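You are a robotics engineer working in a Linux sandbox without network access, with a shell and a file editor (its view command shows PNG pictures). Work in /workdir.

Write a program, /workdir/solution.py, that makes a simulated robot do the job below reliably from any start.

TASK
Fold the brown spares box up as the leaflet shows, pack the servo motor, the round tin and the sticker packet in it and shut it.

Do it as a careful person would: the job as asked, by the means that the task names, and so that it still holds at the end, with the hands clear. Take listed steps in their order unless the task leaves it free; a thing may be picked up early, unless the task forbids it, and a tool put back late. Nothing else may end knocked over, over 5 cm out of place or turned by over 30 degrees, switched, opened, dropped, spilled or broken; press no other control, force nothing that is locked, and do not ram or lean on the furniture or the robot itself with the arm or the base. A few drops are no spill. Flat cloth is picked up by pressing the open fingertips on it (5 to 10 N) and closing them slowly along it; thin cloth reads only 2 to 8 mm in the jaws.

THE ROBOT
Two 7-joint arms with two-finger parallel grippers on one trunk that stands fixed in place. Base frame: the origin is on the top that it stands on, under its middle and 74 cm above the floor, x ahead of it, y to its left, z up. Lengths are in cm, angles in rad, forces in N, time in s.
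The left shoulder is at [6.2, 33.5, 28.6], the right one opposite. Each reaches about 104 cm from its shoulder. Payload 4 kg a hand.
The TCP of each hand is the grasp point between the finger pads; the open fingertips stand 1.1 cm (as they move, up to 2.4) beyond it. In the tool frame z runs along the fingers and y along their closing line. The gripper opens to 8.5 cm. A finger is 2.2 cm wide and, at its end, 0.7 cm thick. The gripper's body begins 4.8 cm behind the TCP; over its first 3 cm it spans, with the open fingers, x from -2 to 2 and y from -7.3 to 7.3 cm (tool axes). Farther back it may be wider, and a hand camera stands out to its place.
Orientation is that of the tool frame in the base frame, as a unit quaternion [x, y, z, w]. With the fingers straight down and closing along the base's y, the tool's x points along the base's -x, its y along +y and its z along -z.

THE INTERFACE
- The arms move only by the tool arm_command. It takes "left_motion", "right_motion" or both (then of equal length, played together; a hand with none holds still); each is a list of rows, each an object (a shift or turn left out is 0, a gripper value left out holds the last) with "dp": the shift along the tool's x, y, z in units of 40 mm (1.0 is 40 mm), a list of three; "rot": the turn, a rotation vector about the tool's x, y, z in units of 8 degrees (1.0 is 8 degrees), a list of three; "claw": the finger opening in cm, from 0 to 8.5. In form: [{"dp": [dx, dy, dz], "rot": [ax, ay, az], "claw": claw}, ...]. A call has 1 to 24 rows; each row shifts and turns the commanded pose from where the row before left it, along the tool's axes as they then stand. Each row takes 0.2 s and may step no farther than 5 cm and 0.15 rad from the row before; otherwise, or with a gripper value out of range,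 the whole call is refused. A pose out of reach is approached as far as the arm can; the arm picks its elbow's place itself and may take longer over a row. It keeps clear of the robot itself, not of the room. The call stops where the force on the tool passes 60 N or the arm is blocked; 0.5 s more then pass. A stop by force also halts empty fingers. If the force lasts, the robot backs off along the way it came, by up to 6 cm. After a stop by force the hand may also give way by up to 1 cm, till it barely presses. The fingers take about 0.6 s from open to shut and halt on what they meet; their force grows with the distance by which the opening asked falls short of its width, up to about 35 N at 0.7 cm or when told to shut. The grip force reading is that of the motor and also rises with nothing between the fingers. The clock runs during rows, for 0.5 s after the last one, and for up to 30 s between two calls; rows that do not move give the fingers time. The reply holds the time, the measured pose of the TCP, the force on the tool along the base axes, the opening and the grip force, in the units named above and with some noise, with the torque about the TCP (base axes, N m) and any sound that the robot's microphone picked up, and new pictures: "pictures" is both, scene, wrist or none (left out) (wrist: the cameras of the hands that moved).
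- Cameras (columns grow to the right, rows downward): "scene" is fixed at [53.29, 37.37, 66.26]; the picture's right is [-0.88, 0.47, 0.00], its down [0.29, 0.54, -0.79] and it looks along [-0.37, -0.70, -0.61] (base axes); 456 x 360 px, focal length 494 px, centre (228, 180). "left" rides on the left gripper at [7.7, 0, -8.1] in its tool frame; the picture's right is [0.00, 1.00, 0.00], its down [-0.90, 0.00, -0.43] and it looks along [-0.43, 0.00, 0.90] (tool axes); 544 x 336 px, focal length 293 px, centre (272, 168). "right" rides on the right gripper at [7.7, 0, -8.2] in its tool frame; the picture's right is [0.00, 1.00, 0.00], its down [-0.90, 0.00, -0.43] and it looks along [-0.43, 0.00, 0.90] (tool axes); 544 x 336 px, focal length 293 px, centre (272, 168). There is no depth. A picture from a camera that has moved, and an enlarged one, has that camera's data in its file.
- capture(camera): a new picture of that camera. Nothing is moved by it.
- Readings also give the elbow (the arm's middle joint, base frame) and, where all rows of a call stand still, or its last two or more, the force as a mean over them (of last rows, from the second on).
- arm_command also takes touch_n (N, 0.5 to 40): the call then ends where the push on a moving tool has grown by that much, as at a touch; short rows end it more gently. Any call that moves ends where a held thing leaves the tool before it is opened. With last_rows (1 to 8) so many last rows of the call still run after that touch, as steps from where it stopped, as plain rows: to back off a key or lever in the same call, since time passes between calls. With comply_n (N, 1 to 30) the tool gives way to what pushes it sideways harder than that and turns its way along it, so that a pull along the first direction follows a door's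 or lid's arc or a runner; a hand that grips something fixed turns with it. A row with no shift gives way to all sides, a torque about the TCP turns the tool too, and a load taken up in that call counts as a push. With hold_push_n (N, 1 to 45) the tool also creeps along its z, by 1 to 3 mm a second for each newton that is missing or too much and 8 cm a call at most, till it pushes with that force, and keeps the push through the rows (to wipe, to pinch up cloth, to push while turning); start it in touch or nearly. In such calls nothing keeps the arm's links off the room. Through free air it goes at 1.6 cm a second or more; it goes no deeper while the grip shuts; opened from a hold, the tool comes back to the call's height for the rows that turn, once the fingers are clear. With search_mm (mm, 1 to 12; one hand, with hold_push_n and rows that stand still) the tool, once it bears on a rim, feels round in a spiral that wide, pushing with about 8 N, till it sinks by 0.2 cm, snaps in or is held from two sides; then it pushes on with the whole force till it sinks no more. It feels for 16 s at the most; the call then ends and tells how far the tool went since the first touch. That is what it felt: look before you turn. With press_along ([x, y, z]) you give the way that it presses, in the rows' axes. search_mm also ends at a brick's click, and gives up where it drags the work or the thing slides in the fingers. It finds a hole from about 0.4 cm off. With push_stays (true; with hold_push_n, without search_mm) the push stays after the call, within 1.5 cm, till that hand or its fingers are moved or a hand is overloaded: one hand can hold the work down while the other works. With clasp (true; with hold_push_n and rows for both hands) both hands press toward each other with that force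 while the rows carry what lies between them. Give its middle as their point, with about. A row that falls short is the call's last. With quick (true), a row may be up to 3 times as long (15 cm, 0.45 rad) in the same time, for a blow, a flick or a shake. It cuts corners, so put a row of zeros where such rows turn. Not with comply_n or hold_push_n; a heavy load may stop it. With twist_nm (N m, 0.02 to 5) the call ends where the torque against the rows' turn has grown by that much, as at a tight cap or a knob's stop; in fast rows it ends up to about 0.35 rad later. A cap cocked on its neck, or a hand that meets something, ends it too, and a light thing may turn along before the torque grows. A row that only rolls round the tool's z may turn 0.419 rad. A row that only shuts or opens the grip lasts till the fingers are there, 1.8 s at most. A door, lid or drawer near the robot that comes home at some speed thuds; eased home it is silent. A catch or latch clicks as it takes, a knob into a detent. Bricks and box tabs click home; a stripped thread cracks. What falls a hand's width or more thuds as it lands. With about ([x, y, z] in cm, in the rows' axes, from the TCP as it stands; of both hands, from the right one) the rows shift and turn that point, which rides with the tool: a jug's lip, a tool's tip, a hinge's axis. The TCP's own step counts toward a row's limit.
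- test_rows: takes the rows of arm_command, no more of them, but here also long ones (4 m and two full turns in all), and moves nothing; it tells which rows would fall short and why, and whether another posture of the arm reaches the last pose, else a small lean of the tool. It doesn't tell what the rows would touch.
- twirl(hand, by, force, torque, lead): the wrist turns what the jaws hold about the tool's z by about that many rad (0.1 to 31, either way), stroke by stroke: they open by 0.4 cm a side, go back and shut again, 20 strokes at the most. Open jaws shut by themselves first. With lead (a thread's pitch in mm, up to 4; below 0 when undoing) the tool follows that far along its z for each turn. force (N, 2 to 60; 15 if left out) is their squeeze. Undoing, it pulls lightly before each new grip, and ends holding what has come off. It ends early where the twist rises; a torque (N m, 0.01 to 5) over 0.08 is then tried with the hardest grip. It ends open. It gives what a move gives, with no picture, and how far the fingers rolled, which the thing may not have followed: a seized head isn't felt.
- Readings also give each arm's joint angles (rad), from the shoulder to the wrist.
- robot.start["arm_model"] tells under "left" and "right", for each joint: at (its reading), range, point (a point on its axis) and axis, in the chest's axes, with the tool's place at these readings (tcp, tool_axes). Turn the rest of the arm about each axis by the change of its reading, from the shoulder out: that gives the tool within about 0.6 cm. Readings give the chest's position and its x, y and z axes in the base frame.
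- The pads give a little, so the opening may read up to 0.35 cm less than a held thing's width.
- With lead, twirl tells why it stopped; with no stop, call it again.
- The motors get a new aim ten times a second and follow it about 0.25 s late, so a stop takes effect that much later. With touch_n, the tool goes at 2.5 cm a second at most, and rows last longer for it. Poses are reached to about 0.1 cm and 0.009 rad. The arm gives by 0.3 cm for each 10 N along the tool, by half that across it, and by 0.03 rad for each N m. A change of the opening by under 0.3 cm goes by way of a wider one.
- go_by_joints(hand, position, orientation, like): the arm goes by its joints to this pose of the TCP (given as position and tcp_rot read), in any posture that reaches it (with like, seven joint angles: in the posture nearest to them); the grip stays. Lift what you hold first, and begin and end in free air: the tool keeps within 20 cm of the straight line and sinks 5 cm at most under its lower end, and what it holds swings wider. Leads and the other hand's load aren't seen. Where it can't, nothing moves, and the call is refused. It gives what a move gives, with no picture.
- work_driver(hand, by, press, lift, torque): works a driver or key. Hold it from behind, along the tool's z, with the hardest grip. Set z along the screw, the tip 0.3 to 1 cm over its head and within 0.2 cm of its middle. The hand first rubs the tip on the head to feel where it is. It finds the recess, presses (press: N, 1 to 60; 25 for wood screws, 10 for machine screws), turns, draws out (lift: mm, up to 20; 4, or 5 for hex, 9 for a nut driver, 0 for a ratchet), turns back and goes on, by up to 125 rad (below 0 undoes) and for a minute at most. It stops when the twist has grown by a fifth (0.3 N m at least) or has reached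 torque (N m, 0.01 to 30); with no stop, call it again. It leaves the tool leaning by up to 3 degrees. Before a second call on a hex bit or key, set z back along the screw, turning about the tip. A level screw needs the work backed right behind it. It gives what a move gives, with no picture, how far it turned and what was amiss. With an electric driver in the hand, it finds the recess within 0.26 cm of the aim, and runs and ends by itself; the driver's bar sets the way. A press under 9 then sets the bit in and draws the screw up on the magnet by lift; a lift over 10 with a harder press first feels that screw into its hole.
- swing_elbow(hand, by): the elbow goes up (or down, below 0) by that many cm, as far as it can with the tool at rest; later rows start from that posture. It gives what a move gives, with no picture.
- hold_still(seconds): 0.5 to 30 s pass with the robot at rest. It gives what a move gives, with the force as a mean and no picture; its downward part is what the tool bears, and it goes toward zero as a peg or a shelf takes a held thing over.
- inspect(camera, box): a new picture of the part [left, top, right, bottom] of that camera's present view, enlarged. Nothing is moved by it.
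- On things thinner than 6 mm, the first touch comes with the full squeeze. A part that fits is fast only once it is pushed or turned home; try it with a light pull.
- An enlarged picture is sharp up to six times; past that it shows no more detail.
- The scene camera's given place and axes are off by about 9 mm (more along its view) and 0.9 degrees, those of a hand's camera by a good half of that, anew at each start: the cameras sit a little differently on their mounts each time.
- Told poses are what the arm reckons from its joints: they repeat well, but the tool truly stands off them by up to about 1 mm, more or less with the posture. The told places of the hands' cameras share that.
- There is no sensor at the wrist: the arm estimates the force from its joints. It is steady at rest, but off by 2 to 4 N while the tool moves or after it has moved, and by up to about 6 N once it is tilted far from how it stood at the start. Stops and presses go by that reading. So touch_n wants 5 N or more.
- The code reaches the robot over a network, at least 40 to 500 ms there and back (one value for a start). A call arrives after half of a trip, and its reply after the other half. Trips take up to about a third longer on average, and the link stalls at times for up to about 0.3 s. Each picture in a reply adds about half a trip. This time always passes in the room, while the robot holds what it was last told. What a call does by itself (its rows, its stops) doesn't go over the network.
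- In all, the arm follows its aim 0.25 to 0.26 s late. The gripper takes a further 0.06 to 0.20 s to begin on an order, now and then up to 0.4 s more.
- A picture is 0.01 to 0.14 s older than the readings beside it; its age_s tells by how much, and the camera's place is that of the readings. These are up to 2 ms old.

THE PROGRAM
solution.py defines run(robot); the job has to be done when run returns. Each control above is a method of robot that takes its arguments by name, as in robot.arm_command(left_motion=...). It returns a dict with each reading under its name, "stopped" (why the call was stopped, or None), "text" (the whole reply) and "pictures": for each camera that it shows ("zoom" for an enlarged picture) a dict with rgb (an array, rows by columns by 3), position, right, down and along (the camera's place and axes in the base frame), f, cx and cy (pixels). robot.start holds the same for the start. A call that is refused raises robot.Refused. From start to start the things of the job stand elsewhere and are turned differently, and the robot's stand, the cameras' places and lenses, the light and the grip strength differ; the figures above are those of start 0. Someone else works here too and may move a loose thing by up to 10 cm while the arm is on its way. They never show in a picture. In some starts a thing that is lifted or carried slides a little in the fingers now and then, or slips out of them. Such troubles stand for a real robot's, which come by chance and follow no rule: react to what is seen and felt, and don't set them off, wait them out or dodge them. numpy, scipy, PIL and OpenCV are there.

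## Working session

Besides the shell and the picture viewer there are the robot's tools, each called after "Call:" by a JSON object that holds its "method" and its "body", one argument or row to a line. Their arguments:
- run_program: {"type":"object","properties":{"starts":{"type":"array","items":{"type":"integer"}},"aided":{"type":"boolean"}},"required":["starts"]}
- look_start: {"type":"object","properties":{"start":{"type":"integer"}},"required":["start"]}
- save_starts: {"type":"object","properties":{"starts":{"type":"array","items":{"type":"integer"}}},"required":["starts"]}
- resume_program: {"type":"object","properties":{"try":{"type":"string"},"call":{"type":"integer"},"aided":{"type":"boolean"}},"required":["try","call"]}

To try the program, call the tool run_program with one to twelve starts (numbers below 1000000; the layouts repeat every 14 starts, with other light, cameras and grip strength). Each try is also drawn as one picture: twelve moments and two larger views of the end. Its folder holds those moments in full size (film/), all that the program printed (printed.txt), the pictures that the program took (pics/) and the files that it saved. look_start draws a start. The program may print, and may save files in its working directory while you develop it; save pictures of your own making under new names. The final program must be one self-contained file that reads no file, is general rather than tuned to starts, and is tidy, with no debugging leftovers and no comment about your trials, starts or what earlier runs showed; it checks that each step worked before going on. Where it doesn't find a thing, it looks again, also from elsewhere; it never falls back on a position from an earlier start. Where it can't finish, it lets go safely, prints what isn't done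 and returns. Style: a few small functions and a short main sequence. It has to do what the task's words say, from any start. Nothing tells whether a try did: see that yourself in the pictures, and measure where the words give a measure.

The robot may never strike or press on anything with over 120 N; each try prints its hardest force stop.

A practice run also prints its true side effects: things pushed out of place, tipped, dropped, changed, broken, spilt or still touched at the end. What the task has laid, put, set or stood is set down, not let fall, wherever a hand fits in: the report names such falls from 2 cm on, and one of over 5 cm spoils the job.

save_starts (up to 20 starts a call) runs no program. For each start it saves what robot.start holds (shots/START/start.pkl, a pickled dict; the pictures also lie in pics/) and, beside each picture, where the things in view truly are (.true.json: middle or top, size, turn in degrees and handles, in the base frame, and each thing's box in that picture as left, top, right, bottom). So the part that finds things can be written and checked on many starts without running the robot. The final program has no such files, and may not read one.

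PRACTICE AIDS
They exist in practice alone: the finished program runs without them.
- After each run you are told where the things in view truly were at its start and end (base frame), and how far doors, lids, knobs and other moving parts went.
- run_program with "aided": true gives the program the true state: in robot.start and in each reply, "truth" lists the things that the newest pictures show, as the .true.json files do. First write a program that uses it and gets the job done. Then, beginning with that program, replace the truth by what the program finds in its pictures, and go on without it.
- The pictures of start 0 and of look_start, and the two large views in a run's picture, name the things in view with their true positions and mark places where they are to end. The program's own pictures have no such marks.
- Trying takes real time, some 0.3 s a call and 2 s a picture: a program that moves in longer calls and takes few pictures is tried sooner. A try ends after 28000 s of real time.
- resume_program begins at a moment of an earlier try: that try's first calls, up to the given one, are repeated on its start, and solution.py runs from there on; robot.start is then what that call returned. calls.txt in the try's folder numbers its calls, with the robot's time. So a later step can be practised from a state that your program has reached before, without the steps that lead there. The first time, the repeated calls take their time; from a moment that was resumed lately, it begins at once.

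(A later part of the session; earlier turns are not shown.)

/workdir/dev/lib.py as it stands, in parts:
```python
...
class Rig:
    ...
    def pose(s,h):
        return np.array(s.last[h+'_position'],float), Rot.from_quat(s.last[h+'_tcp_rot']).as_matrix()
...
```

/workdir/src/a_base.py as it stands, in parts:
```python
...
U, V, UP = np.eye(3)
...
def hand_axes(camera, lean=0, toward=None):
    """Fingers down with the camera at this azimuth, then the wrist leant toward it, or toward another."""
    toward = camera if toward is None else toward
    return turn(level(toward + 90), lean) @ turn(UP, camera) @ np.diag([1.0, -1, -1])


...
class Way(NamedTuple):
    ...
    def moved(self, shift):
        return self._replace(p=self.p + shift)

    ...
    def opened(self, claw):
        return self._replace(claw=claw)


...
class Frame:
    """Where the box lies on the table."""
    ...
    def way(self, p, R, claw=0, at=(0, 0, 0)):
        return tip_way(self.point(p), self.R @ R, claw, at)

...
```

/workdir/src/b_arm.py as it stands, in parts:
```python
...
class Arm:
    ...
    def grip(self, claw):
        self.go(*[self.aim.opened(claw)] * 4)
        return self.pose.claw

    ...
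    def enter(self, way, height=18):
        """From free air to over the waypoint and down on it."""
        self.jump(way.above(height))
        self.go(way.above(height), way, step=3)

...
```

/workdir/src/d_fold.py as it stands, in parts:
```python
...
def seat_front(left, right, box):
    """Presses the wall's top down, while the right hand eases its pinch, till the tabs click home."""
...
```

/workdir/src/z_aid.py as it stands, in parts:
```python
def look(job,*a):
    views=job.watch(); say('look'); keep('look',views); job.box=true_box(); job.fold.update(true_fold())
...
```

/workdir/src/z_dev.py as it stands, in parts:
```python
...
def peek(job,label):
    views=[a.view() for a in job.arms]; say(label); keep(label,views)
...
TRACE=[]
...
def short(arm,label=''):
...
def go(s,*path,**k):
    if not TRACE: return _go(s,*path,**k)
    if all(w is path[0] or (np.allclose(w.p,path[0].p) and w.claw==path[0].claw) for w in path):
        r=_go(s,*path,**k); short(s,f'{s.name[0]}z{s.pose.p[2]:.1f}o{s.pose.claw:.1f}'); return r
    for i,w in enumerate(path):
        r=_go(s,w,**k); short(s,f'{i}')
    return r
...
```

```bash
cd /workdir; cat src/e_pack.py src/f_main.py src/z_dev.py src/z_aid.py src/z_x.py; cat dev/mk.sh dev/logs.sh
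```

```text
# ---------------------------------------------------------------- packing

class Thing(NamedTuple):
    centre: np.ndarray
    azimuth: float
    length: float
    width: float


SLOTS = {"servo motor": (-3.3, -2.8), "round tin": (2.8, 0), "sticker packet": (-3.3, 2.8)}


def grasp_way(arm, thing, azimuth):
    """The grasp with the camera at this azimuth, leant as little as the arm's nearness allows."""
    for lean in range(0, 45, 5):
        R = hand_axes(azimuth, lean)
        way = tip_way(thing.centre + UP * (0.35 + 1.1 * cs(lean)[1]) - 0.6 * np.tan(np.radians(lean)) * level(azimuth), R, 4)
        if np.linalg.norm(way.p - HAND * R[:, 2] - arm.shoulder) > 26:
            break
    return way.opened(7.5), lean


def pack_all(job):
    arm = job.right
    for name in SLOTS:
        for _ in range(6):
            thing = job.find_thing(name)
            if np.all(np.abs(job.box.local(thing.centre)[:2]) < 7):
                break
            away = azimuth_of(thing.centre - arm.shoulder)
            azimuth = away if name == "round tin" else away + (thing.azimuth - away + 90) % 180 - 90
            way, lean = grasp_way(arm, thing, azimuth)
            arm.jump(way.above(16))
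            arm.go(way.moved(10 * UP).opened(8.5))
            again = job.find_thing(name, False)
            if np.linalg.norm(again.centre - thing.centre) > 0.7:
                continue
            arm.go(way)
            width = arm.grip(0)
            if lean > 15:
                goal, R, height = job.box.point((0, -21, 0)), turn(UP, -20 - azimuth), 2.8
            else:
                goal, R, height = job.box.point((*SLOTS[name], 0.2)), turn(UP, job.box.azimuth - azimuth), 7.5
            end = Way(goal + R @ (way.p - thing.centre), R @ way.R, 0)
            if width > 1.5 and arm.go(arm.aim.moved(height * UP), end.moved(height * UP), end.moved(UP), holding=True):
                arm.touch(-UP, 1.6, 5)
            arm.grip(arm.pose.claw + 1.2)
            arm.go(arm.aim.back(6), arm.aim.back(6).above(16))


# ---------------------------------------------------------------- the job

WORK = Frame(34.8, -16.3, 0)


class Job:
    """What is known of the box: where it lies and how far each crease is folded."""

    def __init__(self, robot):
        self.left, self.right = self.arms = Arm(robot, "left", 1), Arm(robot, "right", -1)
        self.box = WORK
        self.fold = dict.fromkeys(PANELS, 0.0)

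    def watch(self):
        """Takes both hands clear, to where their cameras see the box from either side."""
        for arm in self.arms[::-1]:
            post = WORK.tcp_way((-4, 18 * arm.side, 28), hand_axes(90 * arm.side, 15), 8.5)
            if np.linalg.norm(arm.pose.p - post.p) > 1:
                arm.jump(post)
                arm.grip(8.5)
        return [arm.view() for arm in self.arms]

    def step(self, name, action, wanted, expected=None):
        """Does the action till each crease in wanted is seen within its range."""
        for _ in range(3):
            action()
            self.fold.update({crease: np.mean(span) for crease, span in wanted.items()}, **(expected or {}))
            self.look(*wanted)
            if all(low <= self.fold[crease] <= high for crease, (low, high) in wanted.items()):
                return
        raise Trouble(f"{name} would not fold")


def place_blank(job):
    for _ in range(5):
        job.find_blank()
        if np.all(np.abs(job.box.pose - WORK.pose) < (0.8, 0.8, 2.5)):
            return
        drag_blank(job.left, job.box, WORK)
    raise Trouble("the flat box would not slide to where both hands reach it")


def fold_tray(job):
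    left, right, fold = job.left, job.right, job.fold
    job.step("the left side", lambda: fold_side(left, right, job.box, fold["side+"]), {"side+": (68, 100)})
    job.step("the right side", lambda: fold_side(right, left, job.box, fold["side-"]), {"side-": (68, 100)})
    job.step("the left back ear", lambda: fold_back_ear(left, right, job.box), {"back ear+": (78, 108)})
    job.step("the right back ear", lambda: fold_back_ear(right, left, job.box), {"back ear-": (78, 108)})
    job.step("the left front ear", lambda: fold_front_ear(left, right, job.box, 1), {"front ear+": (78, 108)})
    job.step("the right front ear", lambda: fold_front_ear(left, right, job.box, -1), {"front ear-": (78, 108)})
    job.step("the front wall", lambda: fold_front(left, right, job.box, fold["front wall"] > 15),
             {"front wall": (84, 96), "wall top": (80, 100), "inner wall": (80, 100)}, {"side+": 90, "side-": 90})


def fold_lid(job):
    left, right, box = job.left, job.right, job.box
    raise_back_wall(left, right, box)
    job.peek('raised')
    fold_wing(left, box)
    job.peek('wing+')
    hand_lid_over(right, left, box)
    fold_wing(right, box)
    job.peek('wing-')
    fold_flap(left, right, Frame(*box.point(1.2 * U)[:2], box.azimuth))
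    job.look()


def do_job(job):
    place_blank(job)
    job.calibrate()
    fold_tray(job)
    fold_lid(job)
    pack_all(job)
    job.look()
    shut_lid(job.left, job.right, job.box, job.fold["back wall"])
    job.look()


def run(robot):
    job = Job(robot)
    try:
        do_job(job)
    except (Trouble, robot.Refused) as trouble:
        print("Not done:", trouble)


import pickle, traceback, time
np.set_printoptions(precision=1, suppress=True, linewidth=200)
_log=open('log.txt','w'); _print=print
def print(*a):
    _log.write(' '.join(str(x) for x in a)+'\n'); _log.flush()
NAMES={'right side':'side+','left side':'side-','right front ear':'front ear+','left front ear':'front ear-','right back ear':'back ear+','left back ear':'back ear-','front wall':'front wall','wall top':'wall top','inner wall':'inner wall','back wall':'back wall','lid':'lid','right lid wing':'wing+','left lid wing':'wing-','lid flap':'flap'}
ABBR={'side+':'S+','side-':'S-','front ear+':'FE+','front ear-':'FE-','back ear+':'BE+','back ear-':'BE-','front wall':'FW','wall top':'WT','inner wall':'IW','back wall':'BW','lid':'LID','wing+':'W+','wing-':'W-','flap':'FL'}
TRUE={}; SEEN={}; COUNT=[0]; SAID={}
class Spy:
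    def __init__(s,robot): s.r=robot; s.start=robot.start; s.Refused=robot.Refused
    def __getattr__(s,name):
        def f(**kw):
            COUNT[0]+=1
            try: r=getattr(s.r,name)(**kw)
            except s.Refused: COUNT[0]-=1; raise
            for x in r.get('truth') or []: TRUE[x['name'].replace('brown spares box ','')]=x; SEEN[x['name'].replace('brown spares box ','')]=COUNT[0]
            if r.get('stopped') and 'as much as was asked' not in r['stopped']: print(f'[{COUNT[0]}]','lost' if 'held thing left' in r['stopped'] else r['stopped'][:100])
            for l in r['text'].split('\n'):
                if l.startswith('heard') or 'out of reach' in l: print(f'  [{COUNT[0]}]',l[:150])
            for h in ('left','right'):
                if h+'_ft_force' in r and np.linalg.norm(r[h+"_ft_force"])>40: print(f'  [{COUNT[0]}] F',h,np.round(r[h+'_ft_force']),np.array(r[h+'_position']))
            return r
        return f
def true_box():
    loc={'right side':(0,8.09),'left side':(0,-8.09),'front wall':(7.46,0),'back wall':(-7.46,0)}
    b=TRUE['brown spares box']; c=np.array(b['centre'][:2]); az=b['yaw']-90
    ns=[k for k in loc if SEEN.get(k,-9)>=SEEN['brown spares box']-1]
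    if len(ns)>=3:
        P=np.array([TRUE[k]['pivot'][:2] for k in ns]+[c]); Q=np.array([loc[k] for k in ns]+[(0,0)])
        a,q=P-P.mean(0),Q-Q.mean(0)
        az2=np.degrees(np.arctan2((q[:,0]*a[:,1]-q[:,1]*a[:,0]).sum(),(q*a).sum()))
        az=(az+az+((az2-az+180)%360-180))/2
        c=P.mean(0)-turn(UP,az)[:2,:2]@Q.mean(0)
    return Frame(*c,az)
def true_fold(): return {v:TRUE[k]['now'] if k in TRUE else 0 for k,v in NAMES.items()}
def keep(label,views):
    pickle.dump(dict(pics=[v.picture for v in views],box=true_box().pose,fold=true_fold(),things={k:TRUE[k] for k in SLOTS if k in TRUE and SEEN[k]>=COUNT[0]-len(views)+1}),open(f'v{COUNT[0]:03d}_{label}.pkl','wb'))
def say(label):
    f=true_fold(); out=[]
    for k,v in f.items():
        if abs(v-SAID.get(k,0))>1.5: SAID[k]=v; out.append(f'{ABBR[k]}={v:.0f}')
    t=TRUE['brown spares box']['tilt']
    print(f'[{COUNT[0]}] {label}',true_box().pose,*out,f'tilt {t}' if t else '')
def peek(job,label):
    views=[a.view() for a in job.arms]; say(label); keep(label,views)
Job.peek=peek
_run=run
def run(robot):
    try: _run(Spy(robot))
    except Exception: print(traceback.format_exc())
TRACE=[]
_go=Arm.go
def short(arm,label=''):
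    for c in TRACE: arm.robot.capture(camera=arm.name if c=='own' else c)
    f=true_fold(); out=[]; b=TRUE['brown spares box']
    for k,v in f.items():
        if abs(v-SAID.get(k,0))>1.5: SAID[k]=v; out.append(f'{ABBR[k]}={v:.0f}')
    for k,v,t in (('x',b['centre'][0],0.15),('y',b['centre'][1],0.15),('az',b['yaw']-90,0.9),('tilt',b['tilt'],0.9)):
        if abs(v-SAID.get(k,0))>t: SAID[k]=v; out.append(f'{k}={v:.1f}')
    F=arm.F
    print(label,*out,f'F{np.round(F)}' if np.linalg.norm(F)>5 else '')
_note=Arm.note
def note(s,r): _note(s,r); s.F=np.array(r[s.name+'_ft_force'])
Arm.note=note
def go(s,*path,**k):
    if not TRACE: return _go(s,*path,**k)
    if all(w is path[0] or (np.allclose(w.p,path[0].p) and w.claw==path[0].claw) for w in path):
        r=_go(s,*path,**k); short(s,f'{s.name[0]}z{s.pose.p[2]:.1f}o{s.pose.claw:.1f}'); return r
    for i,w in enumerate(path):
        r=_go(s,w,**k); short(s,f'{i}')
    return r
Arm.go=go
def look(job,*a):
    views=job.watch(); say('look'); keep('look',views); job.box=true_box(); job.fold.update(true_fold())
Job.look=Job.find_blank=look
def calibrate(job):
    views=job.watch()
    for arm in job.arms:
        post=arm.aim
        for w in (WORK.tcp_way((8,4*arm.side,26),hand_axes(0,5),8.5),WORK.tcp_way((-4,-3*arm.side,28),hand_axes(-90*arm.side),8.5)):
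            arm.jump(w); views.append(arm.view())
        arm.jump(post)
    keep('cal',views)
Job.calibrate=calibrate
def find_thing(job,name,survey=True):
    arm=job.right
    if survey: arm.jump(Way(vec(30,-44,26),hand_axes(90,20,-90),8.5)); arm.grip(8.5)
    v=arm.view(); keep('survey' if survey else 'near',[v])
    if SEEN.get(name,0)<COUNT[0]: job.left.view(); arm.robot.capture(camera='scene')
    x=TRUE[name]; print(f'[{COUNT[0]}]',name,x['centre'],x['yaw'],x['tilt'])
    return Thing(vec(*x['centre'][:2],0),x['yaw'],*x['size'][:2])
Job.find_thing=find_thing
def do_job(job):
    job.look(); left,right=job.arms
    hold_down(left, job.box, 7, 1.5, 0, 32)
    TRACE[:]=['own','scene']
    sweep_ear(right, job.box, -1, -1, -50, 16)
    TRACE[:]=[]
    left.rise(); job.look()
    fold_front_ear(left, right, job.box, 1); job.look()
    fold_front_ear(left, right, job.box, -1); job.look()
    box=job.box
    hold_down(left, box, -4.5, 0.5, 180, 14, 150)
    crease_front(right, box); job.peek('creased')
    TRACE[:]=['right','left']
    tuck_front(right, box); job.peek('tucked')
    seat_front(left, right, box)
    TRACE[:]=[]
    job.look()
#!/bin/bash
cd /workdir; cat "$@" > solution.py; python3 -m py_compile solution.py
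#!/bin/bash
# logs.sh N : logs of the newest N runs
cd /workdir/runs; for d in $(ls -d [0-9]* | tail -${1:-1}); do echo "== $d"; cut -c1-${2:-220} $d/log.txt | awk '{printf "%s | ",$0}END{print ""}'; done
```

```bash
cd /workdir; ls runs | tail -22; for d in runs/033* runs/034* runs/031_start0; do echo "== $d"; cut -c1-200 $d/log.txt | awk '{printf "%s | ",$0}END{print ""}' | cut -c1-3500; done; ls pics | head -50
```

```text
015_start1
016_start1
017_start1
018_start1
019_start1
020_start1
021_start1
022_start1
023_start1
024_start1
025_start1
026_start1
027_start1
028_start1
029_start1
030_start0
030_start2
031_start0
032_start0
033_start0
034_start0
034_start5
== runs/033_start0
[4] look [ 35.1 -16.7   1.1] S+=79 S-=83 BE+=94  | 0 x=35.1 y=-16.8 az=1.0  | 1  | 0  | 1 BE-=16  | 2 BE-=34  | 3 S-=88 BE-=50  | 4 BE-=69  | 5 BE-=89  | 6 BE-=107  | 7 S-=85 BE-=124  | 8 S-=82 BE-=139  | 9 BE-=149  | 10 S-=79 BE-=158  | 0 BE-=148  | 1 BE-=139  | 2 BE-=123  | 3 BE-=107  | 4 BE-=94  | 5  | rz16.1o4.0  | [77] look [ 35.2 -16.9   1.2]  | [94] look [ 35.2 -17.    1.2] FE+=95  | [111] look [ 35.2 -17.    1.1] FE-=94  | [124] creased [ 35.4 -17.3   1.3] FW=35 WT=8 IW=41  | 0 x=35.4 y=-17.3  | 1  | 0 FW=44 IW=46  | 1 FW=57 WT=10 IW=49  | 2 FW=64 IW=53  | 3 FW=72 WT=12 IW=58  | 4 FW=81 IW=61  | 5 FE+=99 FE-=97 FW=89 IW=64  | 6 FE+=105 FE-=103 FW=92 WT=14 IW=67 F[ 1. -2.  7.] | 7 S+=83 S-=83 WT=16 IW=77 F[-6.  1. 15.] | 8 FE+=100 FE-=98 FW=88 WT=13 IW=86 F[-8.  4. 14.] | 9 S+=85 S-=85 FE+=90 FE-=90 IW=104  | 10 WT=15 IW=114  | 11 FW=90 IW=116  | 12 S+=86 WT=20 IW=121 F[ 1. -1.  6.] | 13 S-=88 WT=33 IW=126  | 14 WT=44  | 15 WT=53  | rz4.4o0.6 S+=88  | [184] tucked [ 35.3 -17.4   1.1]  | lz15.0o0.0 x=35.1  | 0  | 1  | lz8.2o0.0 WT=56 IW=124 tilt=1.0 F[-5.  3. 20.] | rz4.4o0.9 WT=74 IW=102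  | rz4.4o0.6 IW=106 tilt=0.0  | rz4.4o1.5 WT=85 IW=94 tilt=1.0  | rz4.4o0.6 S-=89 tilt=0.0  |   [211] F left [-5.  5. 30.] [ 42.2 -12.7   8.1] | lz8.1o0.0 az=0.0 tilt=1.0 F[-5.  5. 30.] |   [214] heard: click, click |   [214] F left [-4.  5. 30.] [ 42.4 -12.7   8. ] | rz4.4o0.9 WT=90 IW=90 BW=-2 y=-17.5 tilt=2.0  |   [217] F left [-4.  6. 37.] [ 42.4 -12.7   8. ] | lz8.0o0.0 F[-4.  6. 37.] | lz13.5o0.0 BW=-0 tilt=0.0  | rz4.4o3.0  | rz16.1o3.0  | [234] look [ 35.1 -17.4   0.2]  | 
== runs/034_start0
[8] look [ 29.2 -21.8  12.9]  | [14] lost | [19] look [ 35.1 -16.7   3.8]  | [25] lost | [30] look [ 35.  -16.5   1.1]  | [62] look [ 35.  -16.6   1. ] S+=82  | [82] look [ 35.  -16.6   1. ] S-=83  | [99] look [ 35.1 -16.6   1. ] S+=78 BE+=94  | [116] look [ 35.2 -16.7   1. ] S-=79 BE-=93  | [133] look [ 35.2 -16.7   1. ] FE+=95  | [150] look [ 35.2 -16.9   1. ] FE-=93  | [184] lost | [192] look [ 33.6 -15.4 -11. ] S+=83 S-=84 FE+=88 FE-=88 FW=51 WT=47 IW=61  |   [200] F right [-3. -8. 40.] [ 40.6 -20.1   5.7] | [226] look [ 30.8 -15.2 -10.2] S-=82 FE+=81 FE-=75 BE+=76 FW=24 WT=102 IW=-16 BW=-2 tilt 8 | [260] look [ 32.7 -15.  -14.9] S-=77 FE+=92 FE-=93 IW=-4  | Not done: the front wall would not fold | 
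== runs/034_start5
[8] look [ 26.9 -21.1  -7.9]  | [14] lost | [19] look [ 34.3 -17.6  -3.2]  | [25] lost | [30] look [ 34.8 -16.9  -0.9]  | [62] look [ 34.8 -17.   -0.9] S+=82  | [82] look [ 34.9 -17.   -0.9] S-=82  | [99] look [ 34.9 -17.   -0.7] S+=78 BE+=93  | [116] look [ 35.  -17.   -0.9] S-=77 BE-=94  | [133] look [ 35.  -17.1  -0.9] FE+=95  | [150] look [ 35.  -17.1  -1. ] FE-=93  | [172] lost | [192] look [ 33.8 -14.2 -28. ] S+=89 S-=89 FE+=90 FE-=90 FW=90 WT=74 IW=105  | [226] look [ 34.4 -15.2 -24. ] S+=80 S-=82 FE+=94 FE-=93 FW=18 WT=101 IW=8  | [260] look [ 36.  -15.1 -25.8] S+=82 S-=78  | Not done: the front wall would not fold | 
== runs/031_start0
[8] look [ 29.2 -21.8  12.9]  |   [13] stopped in row 8 (left hand): the held thing left the tool; the comman | [19] look [ 35.3 -16.6   4. ]  |   [25] stopped in row 2 (left hand): the held thing left the tool; the comman | [30] look [ 34.9 -16.6   1.1]  | [62] look [ 34.9 -16.7   1.2] S+=82  | [82] look [ 35.  -16.8   1.2] S-=83  | [99] look [ 35.1 -16.7   1.1] S+=79 BE+=94  |   [106] stopped in row 14 (right hand): the held thing left the tool; the comm | [117] look [ 36.6 -16.2   0.1] S-=75 BE-=91  | [134] look [ 36.7 -16.3   0.1] FE+=94  | [151] look [ 36.7 -16.3   0.2] S-=79 FE-=94  |   [175] stopped in row 1 (right hand): the held thing left the tool; the comma |   [178] F left [-4.  2. 30.] [ 43.8 -12.3   7.7] |   [179] F left [-1. -0. 30.] [ 44.  -12.4   7.5] |   [180] F left [-2. -0. 29.] [ 43.9 -12.4   7.3] |   [183] F left [-7.  7. 37.] [ 43.2 -12.1   4.3] |   [184] F left [-6.  7. 36.] [ 43.2 -12.1   4.3] |   [185] F left [-7.  6. 38.] [ 43.2 -12.1   4.2] |   [186] F left [-6.  7. 38.] [ 43.2 -12.2   4.2] |   [187] F left [-7.  6. 38.] [ 43.2 -12.2   4.2] |   [190] stopped in row 3 (right hand): the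 held thing left the tool; the comma | [197] look [ 30.7 -16.8   0.2] S+=84 S-=84 FE+=84 FE-=86 FW=38 WT=42 IW=74  |   [212] F left [-6. -2. 22.] [ 37.6 -13.    6.8] |   [213] F left [-6. -2. 22.] [ 37.6 -13.    6.8] |   [214] F left [-7. -2. 21.] [ 37.6 -13.    6.8] |   [215] F left [-6. -2. 22.] [ 37.6 -13.    6.8] |   [216] F left [-7. -1. 31.] [ 37.6 -13.    6.8] |   [217] F left [-6. -0. 32.] [ 37.6 -13.    6.8] |   [218] F left [-6. -0. 32.] [ 37.6 -13.    6.8] |   [219] F left [-6.  0. 32.] [ 37.6 -13.    6.8] |   [220] F left [-6. -0. 32.] [ 37.6 -13.    6.8] |   [221] F left [-5.  1. 38.] [ 37.6 -13.1   6.8] |   [222] F left [-6.  1. 39.] [ 37.6 -13.1   6.8] |   [223] F left [-6.  1. 39.] [ 37.6 -13.1   6.8] |   [224] F left [-5.  0. 38.] [ 37.6 -13.1   6.8] |   [225] F left [-5. -0. 39.] [ 37.6 -13.1   6.8] | [234] look [ 32.8 -16.1  -5. ] S-=81 FE+=98 FE-=97 FW=29 WT=59 IW=111  |   [253] F left [-6.  0. 32.] [ 40.  -12.8   7. ] |   [254] F left [-6. -0. 32.] [ 40.1 -12.9   7. ] |   [255] F left [-6. -0. 32.] [ 40.1 -12.9   7. ] |   [256] F left [-6. -0. 32.] [ 40.1 -12.9   7. ] |   [257] F left [-6.  0. 32.] [ 40.1 -12.9   6.9] |   [258] F left [-7.  2. 38.] [ 40.  -12.9   6.9] |   [259] F left [-7.  2. 38.] [ 40.  -12.9   6.9] |   [260] F left [-7.  2. 38.] [ 40.  -12.9   6.9] |   [261] F left [-7.  1. 37.] [ 40.  -12.9   6.9] |   [262] F left [-7.  1. 37.] [ 40.  -12.9   6.9] | [271] look [ 34.7 -15.8  -9.1]  | Not done: the front wall would not fold | 
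all_scene.png
leaf.png
m.png
```

View /workdir/start0/pics/000_scene.png

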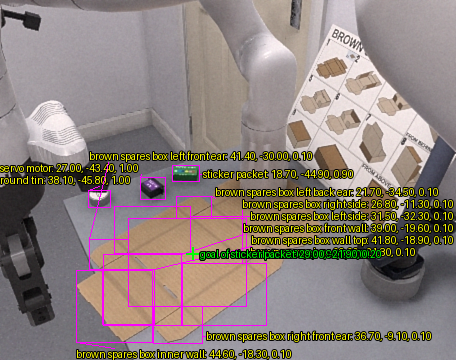

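```bash
cd /workdir; sed -n 150,195p runs/034_start5/calls.txt | cut -c1-170; ls runs/034_start5 runs/034_start5/film | head -40
```

```text
150 448.5 s capture
151 461.3 s go_by_joints
152 463.2 s arm_command
153 465.6 s arm_command
154 467.3 s arm_command
155 471.7 s go_by_joints
156 473.7 s arm_command
157 479.2 s arm_command
158 481.9 s arm_command
159 485.7 s hold_still
160 490.2 s arm_command
161 491.4 s arm_command
162 494.1 s go_by_joints
163 495.8 s arm_command
164 501.8 s arm_command
165 505.1 s arm_command
166 506.6 s arm_command
167 508.6 s arm_command
168 520.6 s go_by_joints
169 522.1 s arm_command
170 524.7 s arm_command
171 526.4 s arm_command
172 532.5 s arm_command
173 533.7 s arm_command
174 540.0 s arm_command
175 546.4 s arm_command
176 552.7 s arm_command
177 559.0 s arm_command
178 560.8 s arm_command
179 562.3 s arm_command
180 568.7 s arm_command
181 575.8 s arm_command
182 582.2 s arm_command
183 589.5 s arm_command
184 591.2 s arm_command
185 593.7 s arm_command
186 595.8 s arm_command
187 598.0 s go_by_joints
188 600.1 s arm_command
189 602.4 s go_by_joints
190 604.6 s arm_command
191 604.8 s capture
192 605.2 s capture
193 619.8 s go_by_joints
194 621.7 s arm_command
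195 624.0 s arm_command
runs/034_start5:
calls.txt
film
film.png
log.txt
pics
printed.txt
solution.py
v008_look.pkl
v019_look.pkl
v030_look.pkl
v042_cal.pkl
v062_look.pkl
v082_look.pkl
v099_look.pkl
v116_look.pkl
v133_look.pkl
v150_look.pkl
v192_look.pkl
v226_look.pkl
v260_look.pkl

runs/034_start5/film:
00_0s.png
01_34s.png
02_64s.png
03_94s.png
04_122s.png
05_175s.png
06_244s.png
07_309s.png
08_402s.png
09_502s.png
10_659s.png
11_786s.png
```

```bash
cd /workdir; cat > src/z_x.py <<'E'
def do_job(job):
    left,right=job.arms
    TRACE[:]=['right','left','scene']
    short(right,'start')
    box=Frame(35,-17.1,-1)
    right.aim=right.aim.opened(0)
    seat_front(left, right, box)
    TRACE[:]=[]
    job.look()
E
dev/mk.sh src/[a-f]_*.py src/z_dev.py src/z_aid.py src/z_x.py
```

```text
(no output)
```

Call:
{"method": "resume_program", "body": {
  "try": "034_start5",
  "call": 166,
  "aided": true
}}

```text
start 5: the program ran to its end; ended at 635 s after 88 calls; force stops 0; side effects: none; picture: runs/035_start5/film.png
truly, at the start (base frame, cm): brown spares box middle [26.9, -21.1, 0.1], turned 82.0 degrees; servo motor middle [38.7, -40.2, 1.0], turned 166.0 degrees; brown spares box inside top [26.7, -21.1, 0.2], turned 82.0 degrees; round tin middle [30.8, -41.7, 1.0], turned 123.0 degrees; sticker packet middle [21.2, -39.7, 0.9], turned 115.0 degrees; brown spares box right front ear middle [38.4, -11.8, 0.1], turned to -0.0 degrees (shut 90.0, open 0.0); brown spares box right side middle [28.3, -10.4, 0.1], turned to -0.0 degrees (shut 90.0, open 0.0); brown spares box front wall middle [36.9, -22.4, 0.1], turned to -0.0 degrees (shut 90.0, open 0.0); brown spares box wall top middle [39.8, -22.8, 0.1], turned to -0.0 degrees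 (shut 90.0, open 0.0); brown spares box right back ear middle [18.3, -9.1, 0.1], turned to 0.0 degrees (shut 90.0, open 0.0); brown spares box inner wall middle [42.6, -23.2, 0.1], turned to -0.0 degrees (shut 90.0, open 0.0); brown spares box left front ear middle [35.5, -33.1, 0.1], turned to -0.0 degrees (shut 90.0, open 0.0); brown spares box back wall middle [16.8, -19.7, 0.1], turned to -0.0 degrees (shut 90.0, open 0.0); brown spares box left side middle [25.4, -31.7, 0.1], turned to -0.0 degrees (shut 90.0, open 0.0); brown spares box right lid wing middle [8.1, -8.6, 0.1], turned to 0.0 degrees (shut 90.0, open 0.0)
truly, at the end (base frame, cm): brown spares box middle [33.4, -13.3, 0.1], turned 59.0 degrees; servo motor middle [38.7, -40.2, 1.0], turned 166.0 degrees; brown spares box inside top [33.3, -13.2, 0.2], turned 59.0 degrees; round tin middle [30.8, -41.7, 1.0], turned 123.0 degrees; sticker packet middle [21.2, -39.7, 0.9], turned 115.0 degrees; brown spares box right back ear middle [30.2, -4.8, 3.1], turned to 92.3 degrees (shut 90.0, open 0.0); brown spares box right side middle [37.7, -6.1, 2.7], turned to 82.9 degrees (shut 90.0, open 0.0); brown spares box left front ear middle [36.8, -21.8, 3.1], turned to 88.4 degrees (shut 90.0, open 0.0); brown spares box left side middle [29.0, -20.5, 2.7], turned to 83.2 degrees (shut 90.0, open 0.0); brown spares box inner wall middle [40.7, -17.7, 5.9], turned to 73.2 degrees (shut 90.0, open 0.0); brown spares box right lid wing middle [21.1, 5.5, 0.1], turned to 0.1 degrees (shut 90.0, open 0.0); brown spares box back wall middle [24.7, -8.1, 0.1], turned to 0.1 degrees (shut 90.0, open 0.0); brown spares box left back ear middle [24.5, -14.5, 3.0], turned to 93.7 degrees (shut 90.0, open 0.0);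 brown spares box right front ear middle [42.5, -12.4, 3.1], turned to 88.5 degrees (shut 90.0, open 0.0); brown spares box lid middle [16.4, -3.0, 0.1], turned to -0.1 degrees (shut 90.0, open 0.0); brown spares box front wall middle [41.2, -18.0, 2.2], turned to 51.1 degrees (shut 90.0, open 0.0)
truly, parts that move: brown spares box right front ear turns from 90 (shut) to 0 (open) degrees: -0 at the start, -1.7 to 160.5 on the way, 88.5 at the end; brown spares box right side turns from 90 (shut) to 0 (open) degrees: -0 at the start, -0 to 138.2 on the way, 82.9 at the end; brown spares box front wall turns from 90 (shut) to 0 (open) degrees: -0 at the start, -0.1 to 90.4 on the way, 51.1 at the end; brown spares box wall top turns from 90 (shut) to 0 (open) degrees: -0 at the start, -0 to 52 on the way, 28.6 at the end; brown spares box right back ear turns from 90 (shut) to 0 (open) degrees: 0 at the start, -1.7 to 157.7 on the way, 92.3 at the end; brown spares box inner wall turns from 90 (shut) to 0 (open) degrees: -0 at the start, -0 to 131.2 on the way, 73.2 at the end; brown spares box left front ear turns from 90 (shut) to 0 (open) degrees: -0 at the start, -2.4 to 158.5 on the way, 88.4 at the end; brown spares box back wall turns from 90 (shut) to 0 (open) degrees: -0 at the start, -4.5 to 0.1 on the way, 0.1 at the end
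```

```bash
cd /workdir; dev/logs.sh 1; cat runs/035_start5/calls.txt | head -100 | tail -90 | awk '{printf "%s %s %s; ",$1,$2,$4}'; ls runs/035_start5/pics | head -70 | tr '\n' ' '
```

```text
== 035_start5
start S+=84 S-=84 FE+=89 FE-=89 BE+=93 BE-=94 FW=87 WT=11 IW=98 x=35.1 y=-17.5 az=-1.0 F[-2.  4. 18.] | lz15.0o0.0 IW=100 BW=-2 tilt=2.0  | 0 y=-17.9 az=0.0 tilt=3.0  | 1 IW=102  | lz8.3o0.0 WT=13 az=1.0 tilt=4.0 F[-2.  4. 28.] | [24] lost | [25] lost | rz4.8o3.5 S+=88 S-=88 FW=90 WT=46 IW=127 LID=-2 x=34.0 y=-13.9 az=-29.0 tilt=28.0  | rz4.8o3.5 WT=48 az=-30.0 tilt=26.0 F[ 3.  5. -0.] | rz4.8o3.6 tilt=25.0 F[3. 5. 0.] | rz4.8o3.6 az=-31.0 tilt=24.0 F[ 3.  5. -0.] | rz4.9o3.6 WT=42 IW=124 BW=-4 x=34.7 y=-13.6 az=-35.0 tilt=11.0  | lz3.0o0.0 WT=48 y=-13.8 az=-34.0 tilt=6.0 F[-5.  4. 19.] | rz4.9o3.6 x=34.9  | rz5.0o3.6 x=35.1 tilt=5.0 F[2. 1. 5.] | rz5.0o3.6 az=-35.0 tilt=4.0  | rz5.0o3.5 WT=50 IW=122 x=35.3 tilt=3.0 F[-2. -1.  4.] | rz5.1o3.5 WT=52 IW=119 BW=-2 y=-14.0 az=-36.0 tilt=2.0  | lz13.5o0.0 FW=88 WT=40 IW=101 BW=-0 LID=0 az=-35.0 tilt=0.0  | rz5.1o3.5  | [78] lost | rz16.0o3.0 S+=83 S-=83 FW=51 WT=29 IW=73 x=33.4 y=-13.3 az=-31.0  | [88] look [ 33.4 -13.3 -31.1]  | 
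11 33.1 arm_command; 12 34.4 arm_command; 13 36.9 arm_command; 14 38.0 arm_command; 15 39.7 arm_command; 16 43.7 go_by_joints; 17 45.5 arm_command; 18 45.7 capture; 19 46.1 capture; 20 50.4 go_by_joints; 21 52.5 arm_command; 22 54.5 arm_command; 23 55.9 arm_command; 24 57.0 arm_command; 25 58.2 arm_command; 26 59.7 arm_command; 27 63.8 go_by_joints; 28 65.6 arm_command; 29 65.8 capture; 30 66.2 capture; 31 66.5 capture; 32 66.9 capture; 33 71.9 go_by_joints; 34 72.1 capture; 35 76.8 go_by_joints; 36 77.1 capture; 37 85.8 go_by_joints; 38 89.1 go_by_joints; 39 89.4 capture; 40 93.9 go_by_joints; 41 94.2 capture; 42 101.0 go_by_joints; 43 103.3 go_by_joints; 44 105.4 arm_command; 45 107.5 arm_command; 46 109.3 arm_command; 47 111.1 go_by_joints; 48 113.1 arm_command; 49 115.1 arm_command; 50 117.1 arm_command; 51 119.6 arm_command; 52 121.9 arm_command; 53 125.9 arm_command; 54 146.6 hold_still; 55 149.8 arm_command; 56 151.5 arm_command; 57 154.1 go_by_joints; 58 156.5 arm_command; 59 158.2 go_by_joints; 60 160.4 arm_command; 61 160.6 capture; 62 161.0 capture; 63 163.0 go_by_joints; 64 164.9 arm_command; 65 167.3 arm_command; 66 169.0 arm_command; 67 171.3 go_by_joints; 68 173.3 arm_command; 69 175.3 arm_command; 70 177.5 arm_command; 71 180.1 arm_command; 72 182.3 arm_command; 73 186.2 arm_command; 74 207.0 hold_still; 75 210.1 arm_command; 76 211.9 arm_command; 77 214.3 go_by_joints; 78 216.5 arm_command; 79 218.5 go_by_joints; 80 220.8 arm_command; 81 221.1 capture; 82 221.4 capture; 83 225.0 go_by_joints; 84 227.0 arm_command; 85 229.2 arm_command; 86 231.0 arm_command; 87 241.6 go_by_joints; 88 243.5 arm_command; 89 247.9 arm_command; 90 254.7 hold_still; 91 256.6 arm_command; 92 258.4 arm_command; 93 260.1 arm_command; 94 263.6 go_by_joints; 95 265.7 arm_command; 96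 276.2 go_by_joints; 97 278.2 arm_command; 98 278.4 capture; 99 278.9 capture; 100 284.2 go_by_joints; 208_right.json 208_right.png 209_left.json 209_left.png 210_scene.json 210_scene.png 212_right.json 212_right.png 213_left.json 213_left.png 214_scene.json 214_scene.png 217_right.json 217_right.png 218_left.json 218_left.png 219_scene.json 219_scene.png 221_right.json 221_right.png 222_left.json 222_left.png 223_scene.json 223_scene.png 226_right.json 226_right.png 227_left.json 227_left.png 228_scene.json 228_scene.png 232_right.json 232_right.png 233_left.json 233_left.png 234_scene.json 234_scene.png 236_right.json 236_right.png 237_left.json 237_left.png 238_scene.json 238_scene.png 240_right.json 240_right.png 241_left.json 241_left.png 242_scene.json 242_scene.png 244_right.json 244_right.png 245_left.json 245_left.png 246_scene.json 246_scene.png 248_right.json 248_right.png 249_left.json 249_left.png 250_scene.json 250_scene.png 252_right.json 252_right.png 253_left.json 253_left.png 254_scene.json 254_scene.png 256_right.json 256_right.png 257_left.json 257_left.png 
```

```bash
cd /workdir; cat dev/mont.py; ls runs/035_start5/pics | sort -n | head -3; P=runs/035_start5/pics; ls $P/*.png | sed -n 1,200p | grep -E '/(16[0-9]|17[0-9]|18[0-9]|19[0-9]|20[0-9])_' | tr '\n' ' '
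```

```text
import sys,cv2,numpy as np
# usage: mont.py cols width files...
cols=int(sys.argv[1]); w=int(sys.argv[2]); fs=sys.argv[3:]
ims=[]
for f in fs:
    i=cv2.imread(f)
    if i is None: print('missing',f); continue
    i=cv2.resize(i,(w,int(i.shape[0]*w/i.shape[1])),interpolation=cv2.INTER_CUBIC if w>i.shape[1] else cv2.INTER_AREA)
    cv2.putText(i,f.split('/')[-1][:-4],(4,14),0,0.5,(0,255,255),1,cv2.LINE_AA); ims.append(i)
rows=[]
for r in range(0,len(ims),cols):
    row=ims[r:r+cols]; h=max(i.shape[0] for i in row)
    row=[np.pad(i,((0,h-i.shape[0]),(0,0),(0,0))) for i in row]+[np.zeros((h,w,3),np.uint8)]*(cols-len(row))
    rows.append(np.hstack(row))
cv2.imwrite('/workdir/pics/m.png',np.vstack(rows))
208_right.json
208_right.png
209_left.json
runs/035_start5/pics/208_right.png runs/035_start5/pics/209_left.png 
```

```bash
cd /workdir; P=runs/035_start5/pics; python3 dev/mont.py 3 560 $P/208_right.png $P/209_left.png $P/210_scene.png $P/226_right.png $P/227_left.png $P/228_scene.png $P/232_right.png $P/233_left.png $P/234_scene.png
```

```text
(no output)
```

View /workdir/pics/m.png

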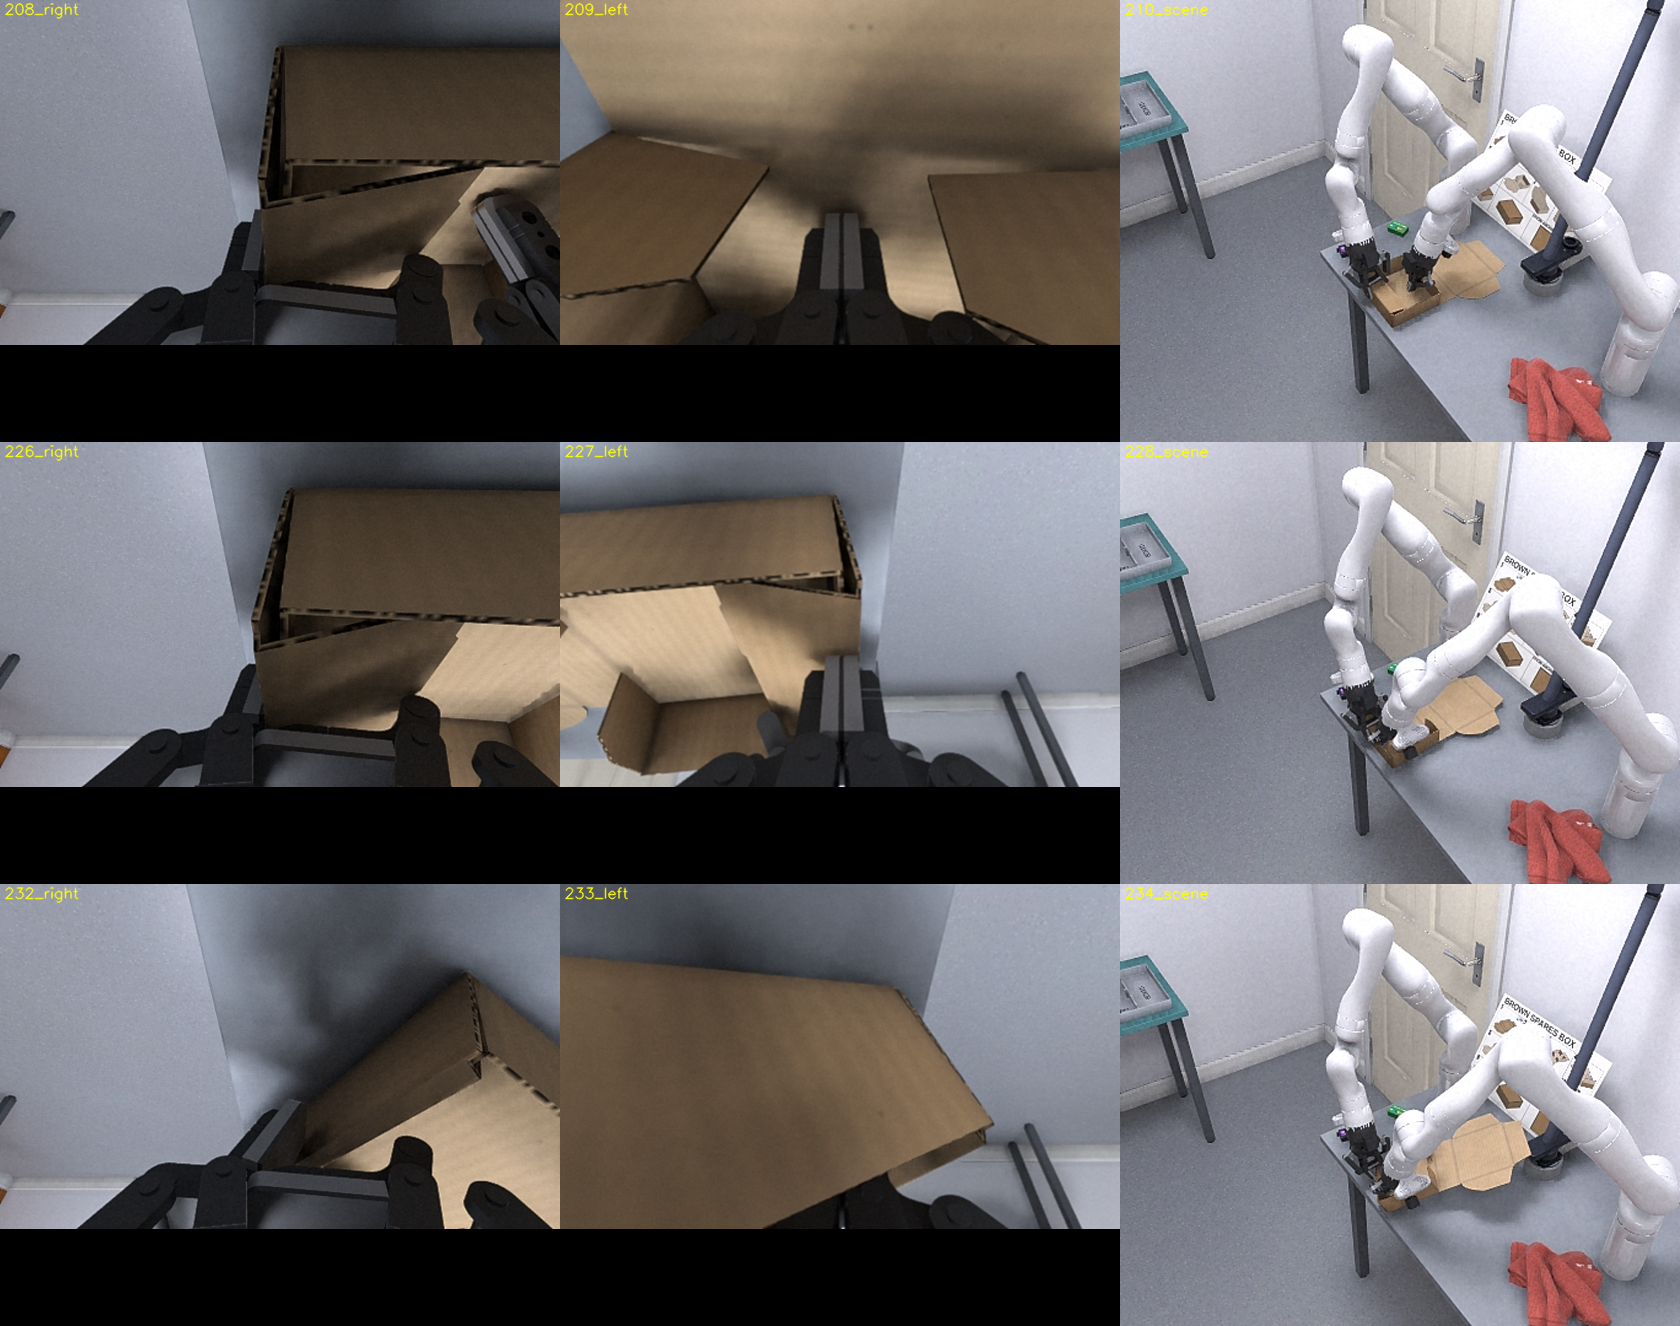

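```bash
cd /workdir; cat > src/z_x.py <<'E'
def mark(arm,label):
    TRACE[:]=['right','left']; short(arm,f'{label} z{arm.pose.p[2]:.1f} o{arm.pose.claw:.2f}'); TRACE[:]=[]
def do_job(job):
    left,right=job.arms
    box=Frame(35,-17.1,-1)
    arm=right
    mark(arm,'start')
    def jaw(u, z, claw=4.5):
        return box.way((u + claw / 2, -2, z), hand_axes(-90, 25), claw)
    arm.enter(jaw(15, 7.6))
    arm.go(jaw(12.5, 8), jaw(10, 8.7), jaw(8.4, 8.7), jaw(7, 8.4), jaw(6, 7.95), jaw(5.3, 7.3), step=0.7); mark(arm,'a')
    arm.go(jaw(4.9, 6.45), step=0.7); mark(arm,'b')
    arm.go(jaw(4.6, 5.65), step=0.7); mark(arm,'c')
    arm.go(jaw(4.4, 4.9), step=0.7); mark(arm,'d')
    arm.go(jaw(4.4, 4.0), step=0.7); mark(arm,'e')
    arm.go(jaw(4.5, 3.5,3.6), jaw(4.8,3,3), jaw(5.6, 2.6, 2), jaw(6.3, 2.6, 1.3), jaw(7.2, 2.6, 0), step=0.7)
    arm.grip(0); mark(arm,'pinched')
    for i in range(3):
        arm.go(arm.aim.moved(-0.5*UP),step=0.2); mark(arm,'down')
    job.peek('end')
E
dev/mk.sh src/[a-f]_*.py src/z_dev.py src/z_aid.py src/z_x.py
```

```text
(no output)
```

Call:
{"method": "resume_program", "body": {
  "try": "034_start5",
  "call": 161,
  "aided": true
}}

```text
start 5: the program ran to its end; ended at 523 s after 36 calls; force stops 0; side effects: spares is still touched; spares front is still touched; spares inner is still touched; picture: runs/036_start5/film.png
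truly, at the start (base frame, cm): brown spares box middle [26.9, -21.1, 0.1], turned 82.0 degrees; servo motor middle [38.7, -40.2, 1.0], turned 166.0 degrees; brown spares box inside top [26.7, -21.1, 0.2], turned 82.0 degrees; round tin middle [30.8, -41.7, 1.0], turned 123.0 degrees; sticker packet middle [21.2, -39.7, 0.9], turned 115.0 degrees; brown spares box right front ear middle [38.4, -11.8, 0.1], turned to -0.0 degrees (shut 90.0, open 0.0); brown spares box right side middle [28.3, -10.4, 0.1], turned to -0.0 degrees (shut 90.0, open 0.0); brown spares box front wall middle [36.9, -22.4, 0.1], turned to -0.0 degrees (shut 90.0, open 0.0); brown spares box wall top middle [39.8, -22.8, 0.1], turned to -0.0 degrees (shut 90.0, open 0.0); brown spares box right back ear middle [18.3, -9.1, 0.1], turned to 0.0 degrees (shut 90.0, open 0.0); brown spares box inner wall middle [42.6, -23.2, 0.1], turned to -0.0 degrees (shut 90.0, open 0.0); brown spares box left front ear middle [35.5, -33.1, 0.1], turned to -0.0 degrees (shut 90.0, open 0.0); brown spares box back wall middle [16.8, -19.7, 0.1], turned to -0.0 degrees (shut 90.0, open 0.0); brown spares box left side middle [25.4, -31.7, 0.1], turned to -0.0 degrees (shut 90.0, open 0.0); brown spares box right lid wing middle [8.1, -8.6, 0.1], turned to 0.0 degrees (shut 90.0, open 0.0)
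truly, at the end (base frame, cm): brown spares box middle [35.2, -17.4, 0.1], turned 89.0 degrees; servo motor middle [38.7, -40.2, 1.0], turned 166.0 degrees; brown spares box inside top [35.1, -17.4, 0.2], turned 89.0 degrees; sticker packet middle [21.2, -39.7, 0.9], turned 115.0 degrees; brown spares box wall top middle [42.4, -17.5, 5.5], turned to 56.6 degrees (shut 90.0, open 0.0); brown spares box left front ear middle [42.4, -22.8, 2.8], turned to 89.9 degrees (shut 90.0, open 0.0); brown spares box inner wall middle [42.2, -17.5, 3.0], turned to 123.0 degrees (shut 90.0, open 0.0); brown spares box front wall middle [42.6, -17.5, 2.8], turned to 90.4 degrees (shut 90.0, open 0.0); brown spares box right back ear middle [28.2, -12.0, 2.8], turned to 92.8 degrees (shut 90.0, open 0.0); brown spares box left back ear middle [28.1, -22.7, 2.8], turned to 94.3 degrees (shut 90.0, open 0.0); brown spares box back wall middle [25.1, -17.3, 0.1], turned to 0.1 degrees (shut 90.0, open 0.0); brown spares box right side middle [35.3, -9.3, 2.8], turned to 88.2 degrees (shut 90.0, open 0.0); brown spares box left side middle [35.1, -25.6, 2.8], turned to 88.2 degrees (shut 90.0, open 0.0); brown spares box lid middle [15.3, -17.2, 0.1], turned to -0.1 degrees (shut 90.0, open 0.0); brown spares box right lid wing middle [15.1, -7.4, 0.1], turned to 0.1 degrees (shut 90.0, open 0.0); brown spares box lid flap middle [6.0, -17.1, 0.1], turned to 0.0 degrees (shut 90.0, open 0.0)
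truly, parts that move: brown spares box right front ear turns from 90 (shut) to 0 (open) degrees: -0 at the start, -1.7 to 160.5 on the way, 89.9 at the end; brown spares box right side turns from 90 (shut) to 0 (open) degrees: -0 at the start, -0 to 138.2 on the way, 88.2 at the end; brown spares box front wall turns from 90 (shut) to 0 (open) degrees: -0 at the start, -0.1 to 92.1 on the way, 90.4 at the end; brown spares box wall top turns from 90 (shut) to 0 (open) degrees: -0 at the start, -0 to 56.6 on the way, 56.6 at the end; brown spares box right back ear turns from 90 (shut) to 0 (open) degrees: 0 at the start, -1.7 to 157.7 on the way, 92.8 at the end; brown spares box inner wall turns from 90 (shut) to 0 (open) degrees: -0 at the start, -0 to 128.7 on the way, 123 at the end; brown spares box left front ear turns from 90 (shut) to 0 (open) degrees: -0 at the start, -2.4 to 158.5 on the way, 89.9 at the end; brown spares box back wall turns from 90 (shut) to 0 (open) degrees: -0 at the start, -0 to 0.1 on the way, 0.1 at the end
```

```bash
cd /workdir; dev/logs.sh 1
```

```text
== 036_start5
start z18.0 o3.50 S+=78 S-=78 FE+=95 FE-=93 BE+=93 BE-=94 FW=36 WT=7 IW=41 x=35.2 y=-17.4 az=-1.0  | a z9.2 o4.48 FW=85 WT=13 IW=67  | b z8.7 o4.56 S+=80 S-=80 FE+=103 FE-=102 FW=90 IW=71 F[-2. -0. 10.] | c z8.0 o4.56 S+=84 S-=83 FE+=107 FE-=106 FW=92 IW=79 F[ 0.  1. 12.] | d z7.6 o4.71 IW=84 F[-5.  2. 24.] | e z5.9 o6.04 S+=86 S-=86 FE+=89 FE-=89 FW=88 IW=112  | pinched z4.9 o0.61 S+=88 S-=88 FW=90 WT=54 IW=125 F[2. 4. 5.] | down z4.9 o0.61 F[ 1.  2. 14.] | down z4.9 o0.61 F[ 1.  2. 27.] | down z4.7 o0.61 WT=56 IW=124 F[-1.  3. 35.] | [36] end [ 35.2 -17.4  -0.8]  | 
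```

```bash
cd /workdir; cat > src/z_x.py <<'E'
def mark(arm,label):
    TRACE[:]=['right','left']; short(arm,f'{label} z{arm.pose.p[2]:.1f} o{arm.pose.claw:.2f}'); TRACE[:]=[]
def do_job(job):
    left,right=job.arms
    box=Frame(35.2,-17.4,-1)
    arm=right
    def jaw(u, z, claw=4.5):
        return box.way((u + claw / 2, -2, z), hand_axes(-90, 25), claw)
    arm.enter(jaw(15, 7.6))
    arm.go(jaw(12.5, 8), jaw(10, 8.7), jaw(8.4, 8.7), jaw(7, 8.4), jaw(6, 7.95), jaw(5.5, 7.3), step=0.7); mark(arm,'a')
    for p in ((5.3,6.8),(5.2,6.3),(5.15,5.8),(5.1,5.3),(5.0,4.7),(4.9,4.0)):
        arm.go(jaw(*p), step=0.7); mark(arm,str(p))
    arm.go(jaw(4.9, 3.5,3.6), jaw(5,3,3), jaw(5.6, 2.6, 2), jaw(6.3, 2.6, 1.3), jaw(7.2, 2.6, 0), step=0.7)
    arm.grip(0); mark(arm,'pinched')
    for claw in (0.8,0.9,1.0):
        arm.grip(claw); mark(arm,'open')
    job.peek('end')
E
dev/mk.sh src/[a-f]_*.py src/z_dev.py src/z_aid.py src/z_x.py
```

```text
(no output)
```

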